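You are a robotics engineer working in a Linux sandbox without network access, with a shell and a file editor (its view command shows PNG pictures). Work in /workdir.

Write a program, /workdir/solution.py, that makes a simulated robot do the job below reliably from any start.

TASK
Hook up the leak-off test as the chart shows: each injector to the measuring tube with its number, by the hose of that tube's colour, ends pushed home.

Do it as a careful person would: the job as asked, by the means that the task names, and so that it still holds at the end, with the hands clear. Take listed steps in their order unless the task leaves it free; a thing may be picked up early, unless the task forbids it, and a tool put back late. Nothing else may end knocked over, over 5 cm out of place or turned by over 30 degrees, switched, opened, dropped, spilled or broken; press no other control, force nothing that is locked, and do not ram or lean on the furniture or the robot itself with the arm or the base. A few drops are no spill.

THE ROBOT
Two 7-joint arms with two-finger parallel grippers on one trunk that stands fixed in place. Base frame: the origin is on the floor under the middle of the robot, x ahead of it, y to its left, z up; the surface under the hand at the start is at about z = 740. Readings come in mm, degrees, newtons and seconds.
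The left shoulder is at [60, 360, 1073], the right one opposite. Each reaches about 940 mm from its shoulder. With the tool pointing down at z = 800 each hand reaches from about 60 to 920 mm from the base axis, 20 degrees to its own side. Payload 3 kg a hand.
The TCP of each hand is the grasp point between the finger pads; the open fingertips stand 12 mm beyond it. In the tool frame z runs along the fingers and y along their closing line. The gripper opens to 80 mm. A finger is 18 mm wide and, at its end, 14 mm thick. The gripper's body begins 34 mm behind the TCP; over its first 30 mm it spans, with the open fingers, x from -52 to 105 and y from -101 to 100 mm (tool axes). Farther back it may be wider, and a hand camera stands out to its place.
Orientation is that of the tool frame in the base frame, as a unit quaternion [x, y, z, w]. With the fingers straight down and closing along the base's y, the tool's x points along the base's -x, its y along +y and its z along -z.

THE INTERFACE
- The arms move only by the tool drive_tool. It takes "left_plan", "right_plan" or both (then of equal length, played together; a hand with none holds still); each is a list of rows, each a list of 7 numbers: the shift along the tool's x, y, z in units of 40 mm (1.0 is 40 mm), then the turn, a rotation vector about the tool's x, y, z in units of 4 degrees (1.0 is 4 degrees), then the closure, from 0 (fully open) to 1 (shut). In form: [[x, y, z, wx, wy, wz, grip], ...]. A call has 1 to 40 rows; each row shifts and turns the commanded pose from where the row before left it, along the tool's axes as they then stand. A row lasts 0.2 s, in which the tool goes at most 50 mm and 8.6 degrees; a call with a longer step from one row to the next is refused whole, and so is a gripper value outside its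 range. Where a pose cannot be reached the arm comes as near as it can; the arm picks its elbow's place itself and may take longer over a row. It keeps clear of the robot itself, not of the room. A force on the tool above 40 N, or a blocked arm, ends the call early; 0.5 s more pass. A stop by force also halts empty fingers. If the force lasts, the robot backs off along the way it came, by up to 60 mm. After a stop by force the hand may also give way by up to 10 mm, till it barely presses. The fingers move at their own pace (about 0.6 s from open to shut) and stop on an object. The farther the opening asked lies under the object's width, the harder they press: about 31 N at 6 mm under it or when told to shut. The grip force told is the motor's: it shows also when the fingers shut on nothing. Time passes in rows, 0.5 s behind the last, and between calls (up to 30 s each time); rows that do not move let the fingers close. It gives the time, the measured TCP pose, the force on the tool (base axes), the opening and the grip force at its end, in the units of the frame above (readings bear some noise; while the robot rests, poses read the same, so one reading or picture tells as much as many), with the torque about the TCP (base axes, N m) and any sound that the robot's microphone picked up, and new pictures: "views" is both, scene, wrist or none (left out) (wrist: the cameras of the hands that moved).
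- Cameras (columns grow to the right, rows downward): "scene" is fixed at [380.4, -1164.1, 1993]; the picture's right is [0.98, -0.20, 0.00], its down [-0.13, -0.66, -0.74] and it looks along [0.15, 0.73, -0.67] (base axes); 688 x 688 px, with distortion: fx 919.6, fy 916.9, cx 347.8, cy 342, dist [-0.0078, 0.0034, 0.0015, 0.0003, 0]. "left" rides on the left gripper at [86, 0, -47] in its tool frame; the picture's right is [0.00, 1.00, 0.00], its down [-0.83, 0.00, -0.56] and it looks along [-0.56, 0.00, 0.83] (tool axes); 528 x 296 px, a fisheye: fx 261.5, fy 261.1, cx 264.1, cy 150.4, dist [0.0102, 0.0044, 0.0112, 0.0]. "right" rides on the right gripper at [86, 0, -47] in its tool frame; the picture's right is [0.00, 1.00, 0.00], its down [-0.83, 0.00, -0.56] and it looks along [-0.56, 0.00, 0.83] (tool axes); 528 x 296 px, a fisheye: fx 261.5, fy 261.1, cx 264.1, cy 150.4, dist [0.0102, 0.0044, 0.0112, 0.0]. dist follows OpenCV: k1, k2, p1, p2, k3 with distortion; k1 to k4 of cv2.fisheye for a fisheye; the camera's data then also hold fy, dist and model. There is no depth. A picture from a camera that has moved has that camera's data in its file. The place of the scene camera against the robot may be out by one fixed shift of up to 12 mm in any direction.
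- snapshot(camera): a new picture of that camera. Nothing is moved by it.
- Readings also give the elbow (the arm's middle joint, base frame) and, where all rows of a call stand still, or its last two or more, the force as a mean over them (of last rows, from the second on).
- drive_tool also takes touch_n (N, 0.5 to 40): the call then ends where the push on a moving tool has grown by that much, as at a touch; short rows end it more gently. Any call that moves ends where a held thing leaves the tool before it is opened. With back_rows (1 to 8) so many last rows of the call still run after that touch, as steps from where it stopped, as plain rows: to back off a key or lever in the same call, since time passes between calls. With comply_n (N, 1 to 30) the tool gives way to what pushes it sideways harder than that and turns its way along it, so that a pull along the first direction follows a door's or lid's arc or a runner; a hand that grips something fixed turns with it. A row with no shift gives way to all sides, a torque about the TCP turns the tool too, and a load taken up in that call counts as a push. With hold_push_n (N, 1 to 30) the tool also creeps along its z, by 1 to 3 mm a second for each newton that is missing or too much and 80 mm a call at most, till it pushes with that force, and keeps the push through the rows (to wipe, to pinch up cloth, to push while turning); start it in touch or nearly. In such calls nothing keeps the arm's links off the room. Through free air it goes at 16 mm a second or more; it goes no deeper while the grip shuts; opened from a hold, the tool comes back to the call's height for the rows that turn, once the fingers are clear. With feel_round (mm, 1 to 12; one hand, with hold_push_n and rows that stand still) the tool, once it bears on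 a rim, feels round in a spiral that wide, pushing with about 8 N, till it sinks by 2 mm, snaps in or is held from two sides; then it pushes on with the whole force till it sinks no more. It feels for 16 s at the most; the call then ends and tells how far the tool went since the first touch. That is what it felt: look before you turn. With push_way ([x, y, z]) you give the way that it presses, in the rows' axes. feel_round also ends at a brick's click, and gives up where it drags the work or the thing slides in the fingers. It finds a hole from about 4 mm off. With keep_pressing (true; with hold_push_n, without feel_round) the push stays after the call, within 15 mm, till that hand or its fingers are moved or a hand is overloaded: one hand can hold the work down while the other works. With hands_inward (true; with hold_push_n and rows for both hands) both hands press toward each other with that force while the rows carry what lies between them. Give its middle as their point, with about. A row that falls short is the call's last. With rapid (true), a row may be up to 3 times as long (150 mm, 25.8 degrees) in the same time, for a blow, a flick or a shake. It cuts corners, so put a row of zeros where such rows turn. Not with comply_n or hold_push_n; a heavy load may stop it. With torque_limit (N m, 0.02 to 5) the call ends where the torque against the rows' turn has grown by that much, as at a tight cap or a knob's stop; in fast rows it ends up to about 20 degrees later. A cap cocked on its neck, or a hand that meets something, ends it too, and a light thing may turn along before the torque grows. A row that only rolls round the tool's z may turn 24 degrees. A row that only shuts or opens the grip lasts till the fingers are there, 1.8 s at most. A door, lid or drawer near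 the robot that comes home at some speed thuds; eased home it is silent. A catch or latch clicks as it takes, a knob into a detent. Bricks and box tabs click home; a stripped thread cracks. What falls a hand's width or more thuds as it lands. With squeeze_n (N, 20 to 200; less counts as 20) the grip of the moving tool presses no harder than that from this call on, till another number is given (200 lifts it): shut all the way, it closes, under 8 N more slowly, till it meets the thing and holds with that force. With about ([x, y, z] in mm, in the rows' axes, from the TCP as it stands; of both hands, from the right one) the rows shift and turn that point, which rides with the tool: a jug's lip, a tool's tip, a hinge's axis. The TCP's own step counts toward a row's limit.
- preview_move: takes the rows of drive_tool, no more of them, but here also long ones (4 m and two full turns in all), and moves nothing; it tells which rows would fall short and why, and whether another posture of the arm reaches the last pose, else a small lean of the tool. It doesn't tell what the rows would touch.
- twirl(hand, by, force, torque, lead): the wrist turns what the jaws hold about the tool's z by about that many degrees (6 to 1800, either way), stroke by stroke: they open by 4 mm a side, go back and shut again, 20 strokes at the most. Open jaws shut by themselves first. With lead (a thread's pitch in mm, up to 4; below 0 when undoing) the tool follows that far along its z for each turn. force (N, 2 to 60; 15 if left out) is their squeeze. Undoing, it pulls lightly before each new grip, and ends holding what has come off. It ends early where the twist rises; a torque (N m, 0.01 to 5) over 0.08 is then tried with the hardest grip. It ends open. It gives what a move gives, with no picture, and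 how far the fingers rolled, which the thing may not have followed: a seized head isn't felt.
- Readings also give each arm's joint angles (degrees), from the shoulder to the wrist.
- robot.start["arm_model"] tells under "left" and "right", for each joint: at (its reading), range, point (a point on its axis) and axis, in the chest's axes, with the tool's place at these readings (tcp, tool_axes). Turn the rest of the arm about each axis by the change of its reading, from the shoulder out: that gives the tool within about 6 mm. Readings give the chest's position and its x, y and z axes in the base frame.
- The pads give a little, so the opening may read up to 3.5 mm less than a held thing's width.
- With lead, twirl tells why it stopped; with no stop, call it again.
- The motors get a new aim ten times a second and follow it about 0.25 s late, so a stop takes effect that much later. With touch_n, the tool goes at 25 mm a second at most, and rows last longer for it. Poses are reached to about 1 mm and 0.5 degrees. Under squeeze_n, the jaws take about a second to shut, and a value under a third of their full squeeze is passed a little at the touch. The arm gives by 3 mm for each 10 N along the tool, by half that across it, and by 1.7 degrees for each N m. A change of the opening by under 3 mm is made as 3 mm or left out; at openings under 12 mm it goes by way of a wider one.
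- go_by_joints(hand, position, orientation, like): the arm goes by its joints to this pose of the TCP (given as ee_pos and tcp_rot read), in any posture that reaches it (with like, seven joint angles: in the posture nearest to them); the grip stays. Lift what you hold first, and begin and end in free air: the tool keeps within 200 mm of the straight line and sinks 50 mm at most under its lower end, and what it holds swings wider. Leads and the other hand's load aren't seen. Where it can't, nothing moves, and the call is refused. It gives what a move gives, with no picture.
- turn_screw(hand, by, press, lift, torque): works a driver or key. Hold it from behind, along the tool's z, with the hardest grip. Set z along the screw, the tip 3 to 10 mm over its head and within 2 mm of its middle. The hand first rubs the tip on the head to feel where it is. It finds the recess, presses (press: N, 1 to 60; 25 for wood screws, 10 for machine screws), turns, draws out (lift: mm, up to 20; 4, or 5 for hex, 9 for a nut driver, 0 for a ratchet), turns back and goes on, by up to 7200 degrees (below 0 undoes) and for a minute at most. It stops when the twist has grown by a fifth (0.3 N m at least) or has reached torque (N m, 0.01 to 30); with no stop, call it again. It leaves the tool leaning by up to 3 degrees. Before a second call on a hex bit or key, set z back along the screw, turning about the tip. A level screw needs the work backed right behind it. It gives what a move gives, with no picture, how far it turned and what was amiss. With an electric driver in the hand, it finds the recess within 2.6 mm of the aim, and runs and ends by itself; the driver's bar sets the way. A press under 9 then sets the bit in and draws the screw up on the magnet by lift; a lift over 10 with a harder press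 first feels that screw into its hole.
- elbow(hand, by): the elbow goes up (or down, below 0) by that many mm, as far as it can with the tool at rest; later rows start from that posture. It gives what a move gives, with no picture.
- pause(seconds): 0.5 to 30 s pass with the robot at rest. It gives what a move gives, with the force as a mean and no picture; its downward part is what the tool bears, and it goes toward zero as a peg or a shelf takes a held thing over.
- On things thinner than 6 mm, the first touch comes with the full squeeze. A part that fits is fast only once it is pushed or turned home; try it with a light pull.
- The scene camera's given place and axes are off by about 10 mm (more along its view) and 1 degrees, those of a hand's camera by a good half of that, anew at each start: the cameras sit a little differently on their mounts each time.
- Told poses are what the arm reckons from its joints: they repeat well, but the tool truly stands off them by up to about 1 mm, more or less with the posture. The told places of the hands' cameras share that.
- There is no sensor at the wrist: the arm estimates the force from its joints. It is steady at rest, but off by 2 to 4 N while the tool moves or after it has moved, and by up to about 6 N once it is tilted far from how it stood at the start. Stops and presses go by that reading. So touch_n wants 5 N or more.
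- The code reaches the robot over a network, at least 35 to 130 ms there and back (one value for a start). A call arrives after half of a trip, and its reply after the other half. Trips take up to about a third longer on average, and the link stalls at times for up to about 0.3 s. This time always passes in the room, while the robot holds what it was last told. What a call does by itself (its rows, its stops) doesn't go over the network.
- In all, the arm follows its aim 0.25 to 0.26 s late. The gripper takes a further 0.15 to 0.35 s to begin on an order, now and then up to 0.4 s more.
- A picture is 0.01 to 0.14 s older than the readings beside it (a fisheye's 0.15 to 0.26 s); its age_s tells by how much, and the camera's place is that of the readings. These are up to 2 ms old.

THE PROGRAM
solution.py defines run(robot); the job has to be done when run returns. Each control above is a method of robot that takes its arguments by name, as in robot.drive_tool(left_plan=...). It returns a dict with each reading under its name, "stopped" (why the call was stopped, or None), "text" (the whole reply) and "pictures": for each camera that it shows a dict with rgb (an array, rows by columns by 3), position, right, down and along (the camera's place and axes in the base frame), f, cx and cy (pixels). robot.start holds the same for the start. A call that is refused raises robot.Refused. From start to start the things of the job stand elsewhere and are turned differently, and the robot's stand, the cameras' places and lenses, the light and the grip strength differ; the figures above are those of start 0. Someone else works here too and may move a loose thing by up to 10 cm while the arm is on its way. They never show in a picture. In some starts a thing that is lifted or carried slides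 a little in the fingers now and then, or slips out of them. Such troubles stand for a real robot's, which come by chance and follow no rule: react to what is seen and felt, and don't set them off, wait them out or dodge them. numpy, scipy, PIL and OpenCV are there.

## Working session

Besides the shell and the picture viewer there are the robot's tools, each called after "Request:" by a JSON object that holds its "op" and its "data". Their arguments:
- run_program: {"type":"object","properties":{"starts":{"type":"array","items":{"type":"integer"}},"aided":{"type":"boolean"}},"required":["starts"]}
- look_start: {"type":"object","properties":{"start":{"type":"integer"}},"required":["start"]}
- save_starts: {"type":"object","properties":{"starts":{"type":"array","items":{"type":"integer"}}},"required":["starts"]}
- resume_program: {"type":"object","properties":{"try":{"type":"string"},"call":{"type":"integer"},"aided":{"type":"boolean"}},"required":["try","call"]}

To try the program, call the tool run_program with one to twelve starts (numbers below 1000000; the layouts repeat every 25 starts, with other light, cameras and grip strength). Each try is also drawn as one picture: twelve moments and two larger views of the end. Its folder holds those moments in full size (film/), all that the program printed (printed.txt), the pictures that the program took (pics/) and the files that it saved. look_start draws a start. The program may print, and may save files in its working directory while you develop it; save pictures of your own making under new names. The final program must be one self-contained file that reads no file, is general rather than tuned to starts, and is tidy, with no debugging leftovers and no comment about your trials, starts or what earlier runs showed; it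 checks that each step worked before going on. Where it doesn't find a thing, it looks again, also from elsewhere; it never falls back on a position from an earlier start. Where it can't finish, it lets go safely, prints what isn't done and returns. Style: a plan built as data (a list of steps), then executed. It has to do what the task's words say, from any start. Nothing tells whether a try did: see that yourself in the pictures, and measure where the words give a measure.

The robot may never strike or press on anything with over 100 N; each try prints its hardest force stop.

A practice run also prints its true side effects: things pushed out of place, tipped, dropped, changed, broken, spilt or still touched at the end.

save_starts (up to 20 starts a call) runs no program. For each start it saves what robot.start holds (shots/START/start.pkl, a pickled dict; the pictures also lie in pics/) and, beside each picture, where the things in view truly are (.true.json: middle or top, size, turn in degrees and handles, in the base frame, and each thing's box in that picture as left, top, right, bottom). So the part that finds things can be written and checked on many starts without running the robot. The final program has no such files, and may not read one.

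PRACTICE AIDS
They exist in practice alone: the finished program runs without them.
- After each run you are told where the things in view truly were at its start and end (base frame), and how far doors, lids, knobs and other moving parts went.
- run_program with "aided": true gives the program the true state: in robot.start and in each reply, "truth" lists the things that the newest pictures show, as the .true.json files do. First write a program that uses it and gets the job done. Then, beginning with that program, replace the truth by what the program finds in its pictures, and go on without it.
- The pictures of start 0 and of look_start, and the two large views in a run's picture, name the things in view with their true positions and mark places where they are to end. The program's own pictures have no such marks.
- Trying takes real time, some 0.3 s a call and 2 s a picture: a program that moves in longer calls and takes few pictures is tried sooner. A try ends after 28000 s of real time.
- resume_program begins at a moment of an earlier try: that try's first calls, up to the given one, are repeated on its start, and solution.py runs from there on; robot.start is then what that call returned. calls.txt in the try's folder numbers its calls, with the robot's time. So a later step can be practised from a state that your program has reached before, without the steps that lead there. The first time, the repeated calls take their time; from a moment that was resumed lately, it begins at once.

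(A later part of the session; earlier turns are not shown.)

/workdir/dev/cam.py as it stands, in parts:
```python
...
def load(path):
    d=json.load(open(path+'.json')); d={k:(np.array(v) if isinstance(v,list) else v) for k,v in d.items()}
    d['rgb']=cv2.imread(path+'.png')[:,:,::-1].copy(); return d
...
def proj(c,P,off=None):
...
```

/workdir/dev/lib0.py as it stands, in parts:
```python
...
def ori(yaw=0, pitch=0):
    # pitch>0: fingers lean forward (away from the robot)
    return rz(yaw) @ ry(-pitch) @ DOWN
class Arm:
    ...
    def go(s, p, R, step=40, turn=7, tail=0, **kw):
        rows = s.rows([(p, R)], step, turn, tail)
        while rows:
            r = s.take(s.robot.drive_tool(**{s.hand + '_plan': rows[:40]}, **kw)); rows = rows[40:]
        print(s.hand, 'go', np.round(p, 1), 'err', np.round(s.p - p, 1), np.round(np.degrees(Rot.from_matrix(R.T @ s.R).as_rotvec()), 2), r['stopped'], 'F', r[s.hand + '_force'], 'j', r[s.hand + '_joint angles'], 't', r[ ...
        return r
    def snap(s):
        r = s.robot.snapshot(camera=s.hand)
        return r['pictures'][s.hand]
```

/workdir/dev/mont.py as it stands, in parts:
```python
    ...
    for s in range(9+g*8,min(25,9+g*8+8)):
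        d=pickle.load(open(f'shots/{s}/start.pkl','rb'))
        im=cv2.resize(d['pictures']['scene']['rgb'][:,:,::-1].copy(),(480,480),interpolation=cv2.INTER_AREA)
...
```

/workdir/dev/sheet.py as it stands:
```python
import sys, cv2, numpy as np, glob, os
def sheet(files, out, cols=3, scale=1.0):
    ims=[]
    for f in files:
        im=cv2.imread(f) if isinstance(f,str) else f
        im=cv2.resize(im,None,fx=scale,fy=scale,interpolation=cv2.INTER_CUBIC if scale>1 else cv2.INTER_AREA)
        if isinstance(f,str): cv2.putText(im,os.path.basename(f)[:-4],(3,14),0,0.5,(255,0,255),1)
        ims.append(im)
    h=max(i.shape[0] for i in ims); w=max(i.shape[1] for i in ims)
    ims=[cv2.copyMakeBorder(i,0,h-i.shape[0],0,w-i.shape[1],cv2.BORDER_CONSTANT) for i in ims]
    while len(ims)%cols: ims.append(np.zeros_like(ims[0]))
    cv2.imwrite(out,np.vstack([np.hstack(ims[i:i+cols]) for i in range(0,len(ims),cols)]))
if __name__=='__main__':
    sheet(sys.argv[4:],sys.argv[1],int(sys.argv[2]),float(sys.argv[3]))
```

View /workdir/v/a.png

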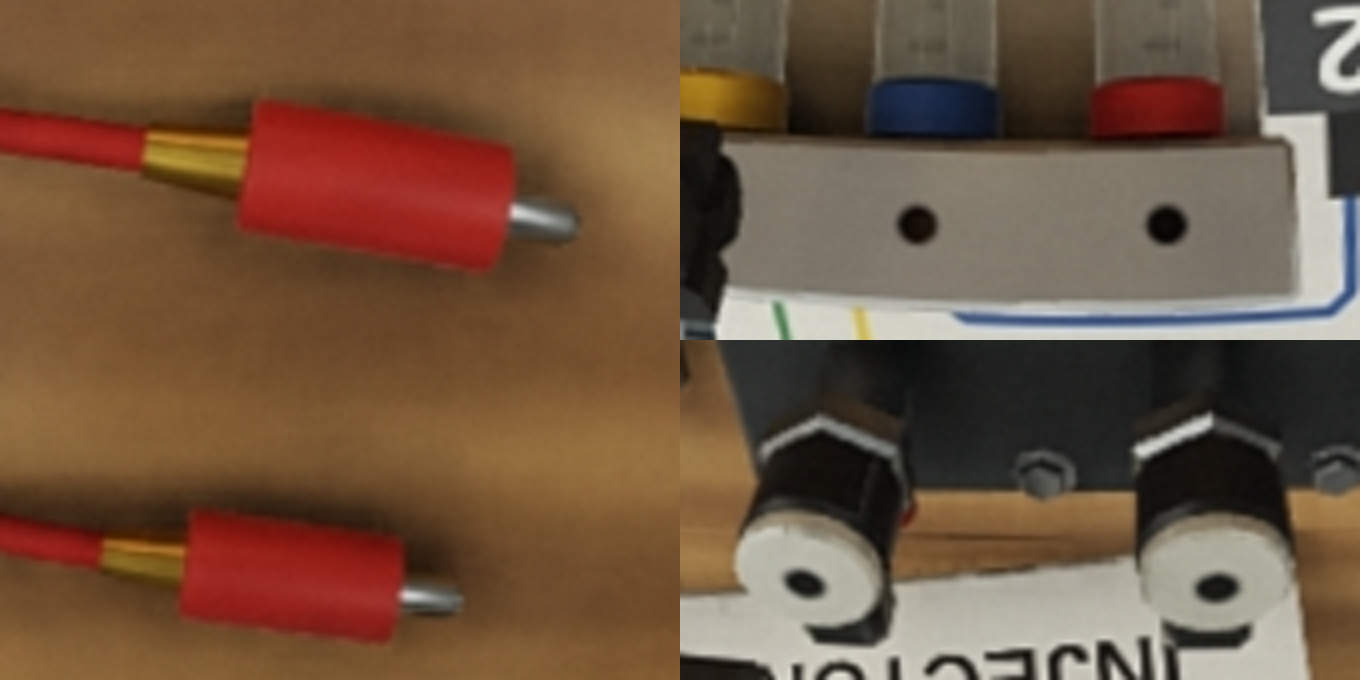

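View /workdir/runs/004_start0/pics/034_scene.png

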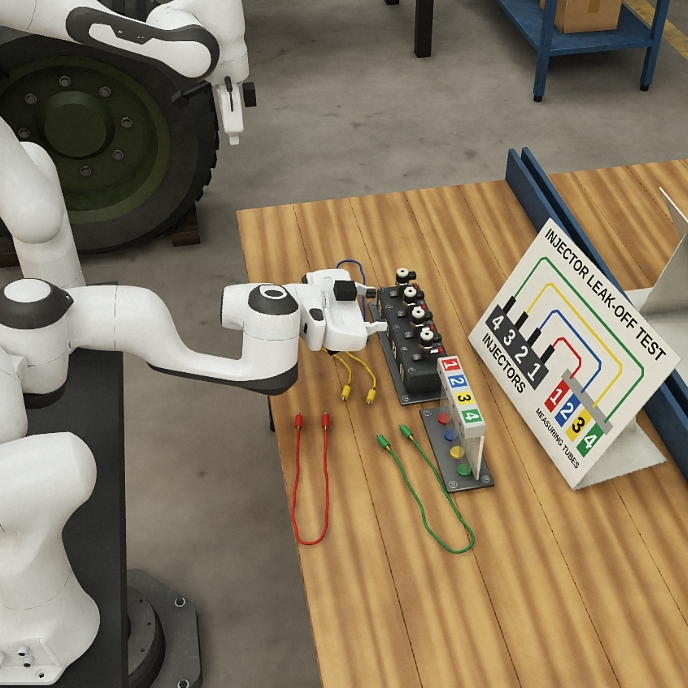

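```bash
cd /workdir && cat > dev/t2.py <<'E'
import sys; sys.path.insert(0,'dev')
from cam import *
import pickle
from sheet import sheet
ims=[]
for s in range(25):
    d=pickle.load(open(f'shots/{s}/start.pkl','rb'))
    ys=np.arange(450,-400,-2.2); xs=np.arange(950,380,-2.2)
    Y,X=np.meshgrid(ys,xs)
    Z=np.where(X>720,745,745.)
    P=np.stack([X,Y,Z],-1).reshape(-1,3)
    out=[]
    for h in ('left','right'):
        c=d['pictures'][h]; uv=proj(c,P).astype(np.float32).reshape(X.shape+(2,))
        out.append(cv2.remap(c['rgb'],uv[...,0],uv[...,1],cv2.INTER_LINEAR))
    mid=(d['left_ee_pos'][1]+d['right_ee_pos'][1])/2
    im=np.where((Y>mid)[...,None],out[0],out[1])[:,:,::-1].copy()
    for y in (-200,0,200): cv2.line(im,(int((450-y)/2.2),0),(int((450-y)/2.2),400),(255,255,255),1)
    for x in (500,750): cv2.line(im,(0,int((950-x)/2.2)),(500,int((950-x)/2.2)),(255,255,255),1)
    cv2.putText(im,str(s),(3,20),0,0.7,(255,0,255),2)
    ims.append(im)
    E={}
    for h in ('left','right','scene'):
        for t in json.load(open(f'shots/{s}/pics/000_{h}.true.json'))['things']:
            if 'end' in t['name']: E[tuple(t['centre'])]=t['name'][0]
    print(s,' '.join(f"{v}({k[0]:.0f},{k[1]:.0f}{'' if k[2]==747 else ',z%d'%k[2]})" for k,v in sorted(E.items(),key=lambda a:a[1])))
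sheet(ims,'v/a.png',5,1)
E
python3 dev/t2.py
```

```text
0 b(614,203) b(663,195) g(637,-97) g(684,-81) r(493,-17) r(543,-26) y(594,43) y(639,22)
1 b(624,-3) b(674,-8) g(636,-153) g(680,-130) r(538,-92) r(583,-70) y(525,-21) y(567,6)
2 b(619,192) b(669,196) g(620,37) g(669,47) r(497,-57) r(540,-32) y(484,104) y(533,92)
3 b(681,-70) b(729,-86) g(678,-180) g(725,-195) r(561,-89) r(610,-101) y(554,58) y(597,85)
4 b(606,50) b(647,78) g(626,-52,z748) g(672,-68) r(491,-20) r(536,0) y(507,181) y(556,188)
5 b(690,219) b(716,192) g(672,-127) g(718,-108) r(646,23) r(695,14) y(582,111) y(632,95)
6 b(661,126) b(706,104) g(660,-63) g(709,-73) r(557,-220) r(619,-189) y(533,53) y(576,81)
7 b(613,186) b(661,170) g(627,-68) g(675,-83) r(510,-20) r(560,-25) y(526,101) y(576,103)
8 b(629,185) b(674,163) g(646,-109) g(658,-136) r(511,-95) r(558,-105) y(509,89) y(554,67)
9 b(584,261) b(633,255) g(615,49) g(665,38) r(507,95) r(556,88) y(487,166) y(534,185)
10 b(661,209) b(678,217,z748) g(607,-1) g(651,-23) r(495,28) r(541,10) y(555,83) y(604,69)
11 b(669,39) b(715,20) g(691,-168) g(741,-172) r(548,-179) r(593,-161) y(645,-79) y(691,-99)
12 b(571,230) b(622,231) g(657,-156) g(700,-127) r(500,-80) r(547,-62) y(533,72) y(577,67)
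13 b(678,164) b(725,147) g(556,-79) g(601,-107) r(672,-26) r(721,-15) y(559,147) y(602,122)
14 b(592,209) b(641,204) g(613,44) g(663,42) r(509,-1) r(559,-7) y(562,146) y(608,126)
15 b(629,135) b(678,137) g(575,-70) g(624,-81) r(495,17) r(541,-2) y(614,54) y(660,36)
16 b(597,152) b(646,142) g(619,-83) g(692,-121,z748) r(508,-88) r(550,-50) y(497,47) y(538,76)
17 b(541,132) b(638,170) g(646,-148) g(691,-127) r(511,-54) r(558,-71) y(633,37) y(674,65)
18 b(625,61) b(675,64) g(645,-71) g(691,-89) r(503,-7) r(553,-10) y(517,108) y(567,110)
19 b(669,216) b(714,195) g(685,12) g(729,-10) r(533,63) r(577,35) y(600,106) y(649,112)
20 b(616,215) b(665,227) g(619,-42) g(658,-11) r(555,20) r(604,29) y(515,176) y(565,181)
21 b(630,213) b(677,199) g(607,-70) g(651,-47) r(493,-35) r(539,-55) y(516,120) y(565,130)
22 b(687,258) b(717,274) g(692,19) g(734,47) r(567,108) r(616,118) y(553,274) y(593,264)
23 b(602,61) b(646,85) g(505,22) g(547,-4) r(605,-27) r(653,-41) y(489,157) y(539,164)
24 b(602,252) b(644,227) g(593,-107) g(639,-88) r(557,2) r(609,-11) y(504,129) y(551,111)
```

View /workdir/v/a.png

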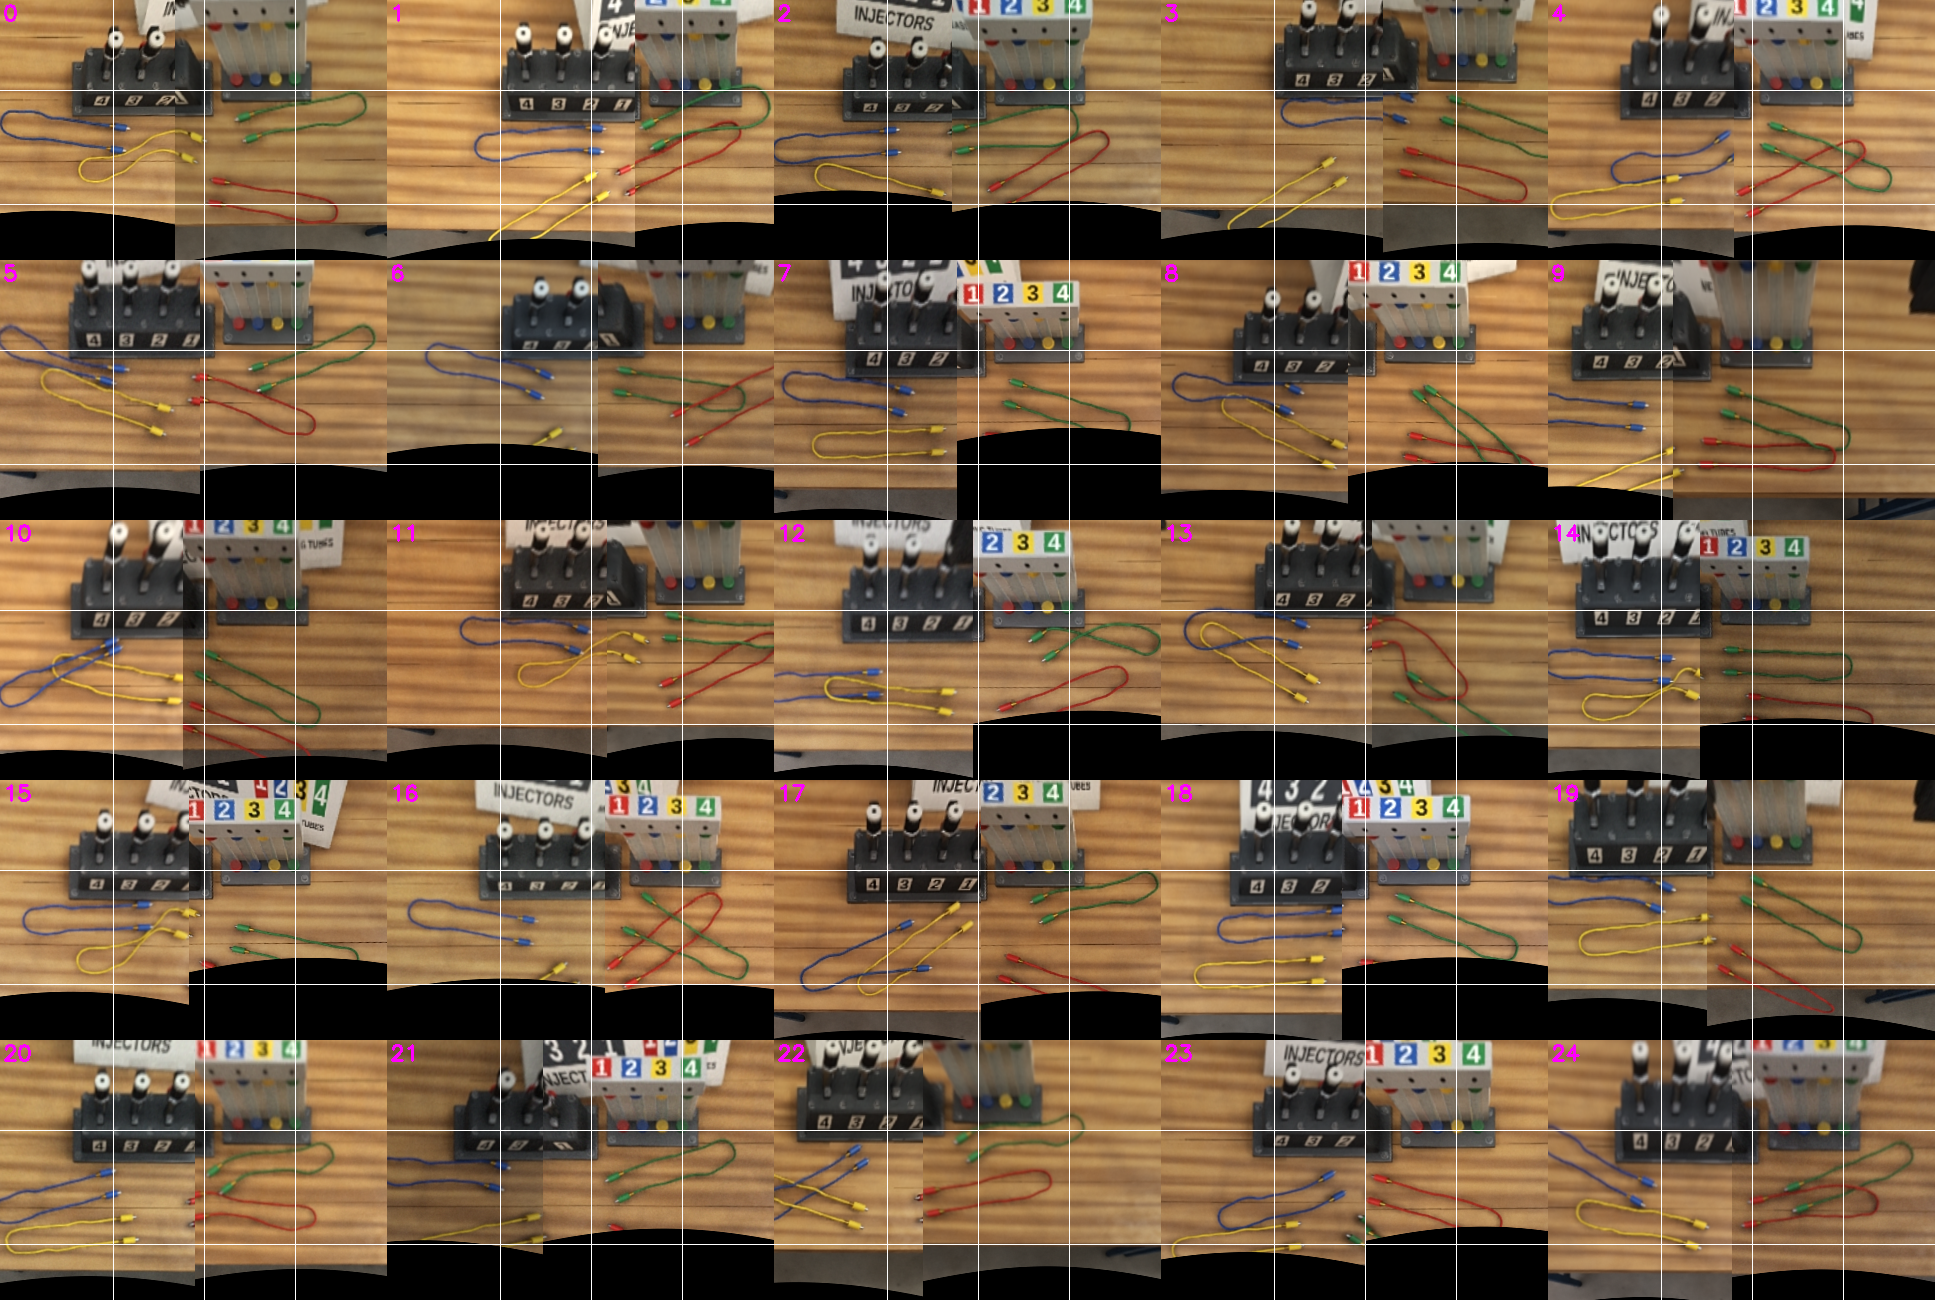

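```bash
cd /workdir && cat dev/lib0.py > solution.py; cat >> solution.py <<'E'
def run(robot):
    L, R = Arm(robot, 'left'), Arm(robot, 'right')
    log = []
    def shot(a, p, Q):
        r = a.go(p, Q, tail=1)
        pic = a.snap(); log.append((a.hand, a.p, a.R, pic))
    for a, b, s, y in ((R, L, -1, -60), (L, R, 1, 110)):
        b.go([450, -s * 420, 1100], ori())
        shot(a, [600, y, 1050], ori(0, 0))
        shot(a, [670, y + 60, 980], ori(0, 10))
        shot(a, [670, y - 60, 980], ori(0, 10))
        shot(a, [680, y, 930], ori(0, 30))
        shot(a, [680, y - 60, 960], ori(35, 15))
        shot(a, [680, y + 60, 960], ori(-35, 15))
        shot(a, [680, y + s * 60, 1000], ori(0, -15))
        shot(a, [580, y, 950], ori(0, 0))
        a.go([500, s * 300, 1080], ori())
    pickle.dump(log, open('log.pkl', 'wb'))
E
```

```text
(no output)
```

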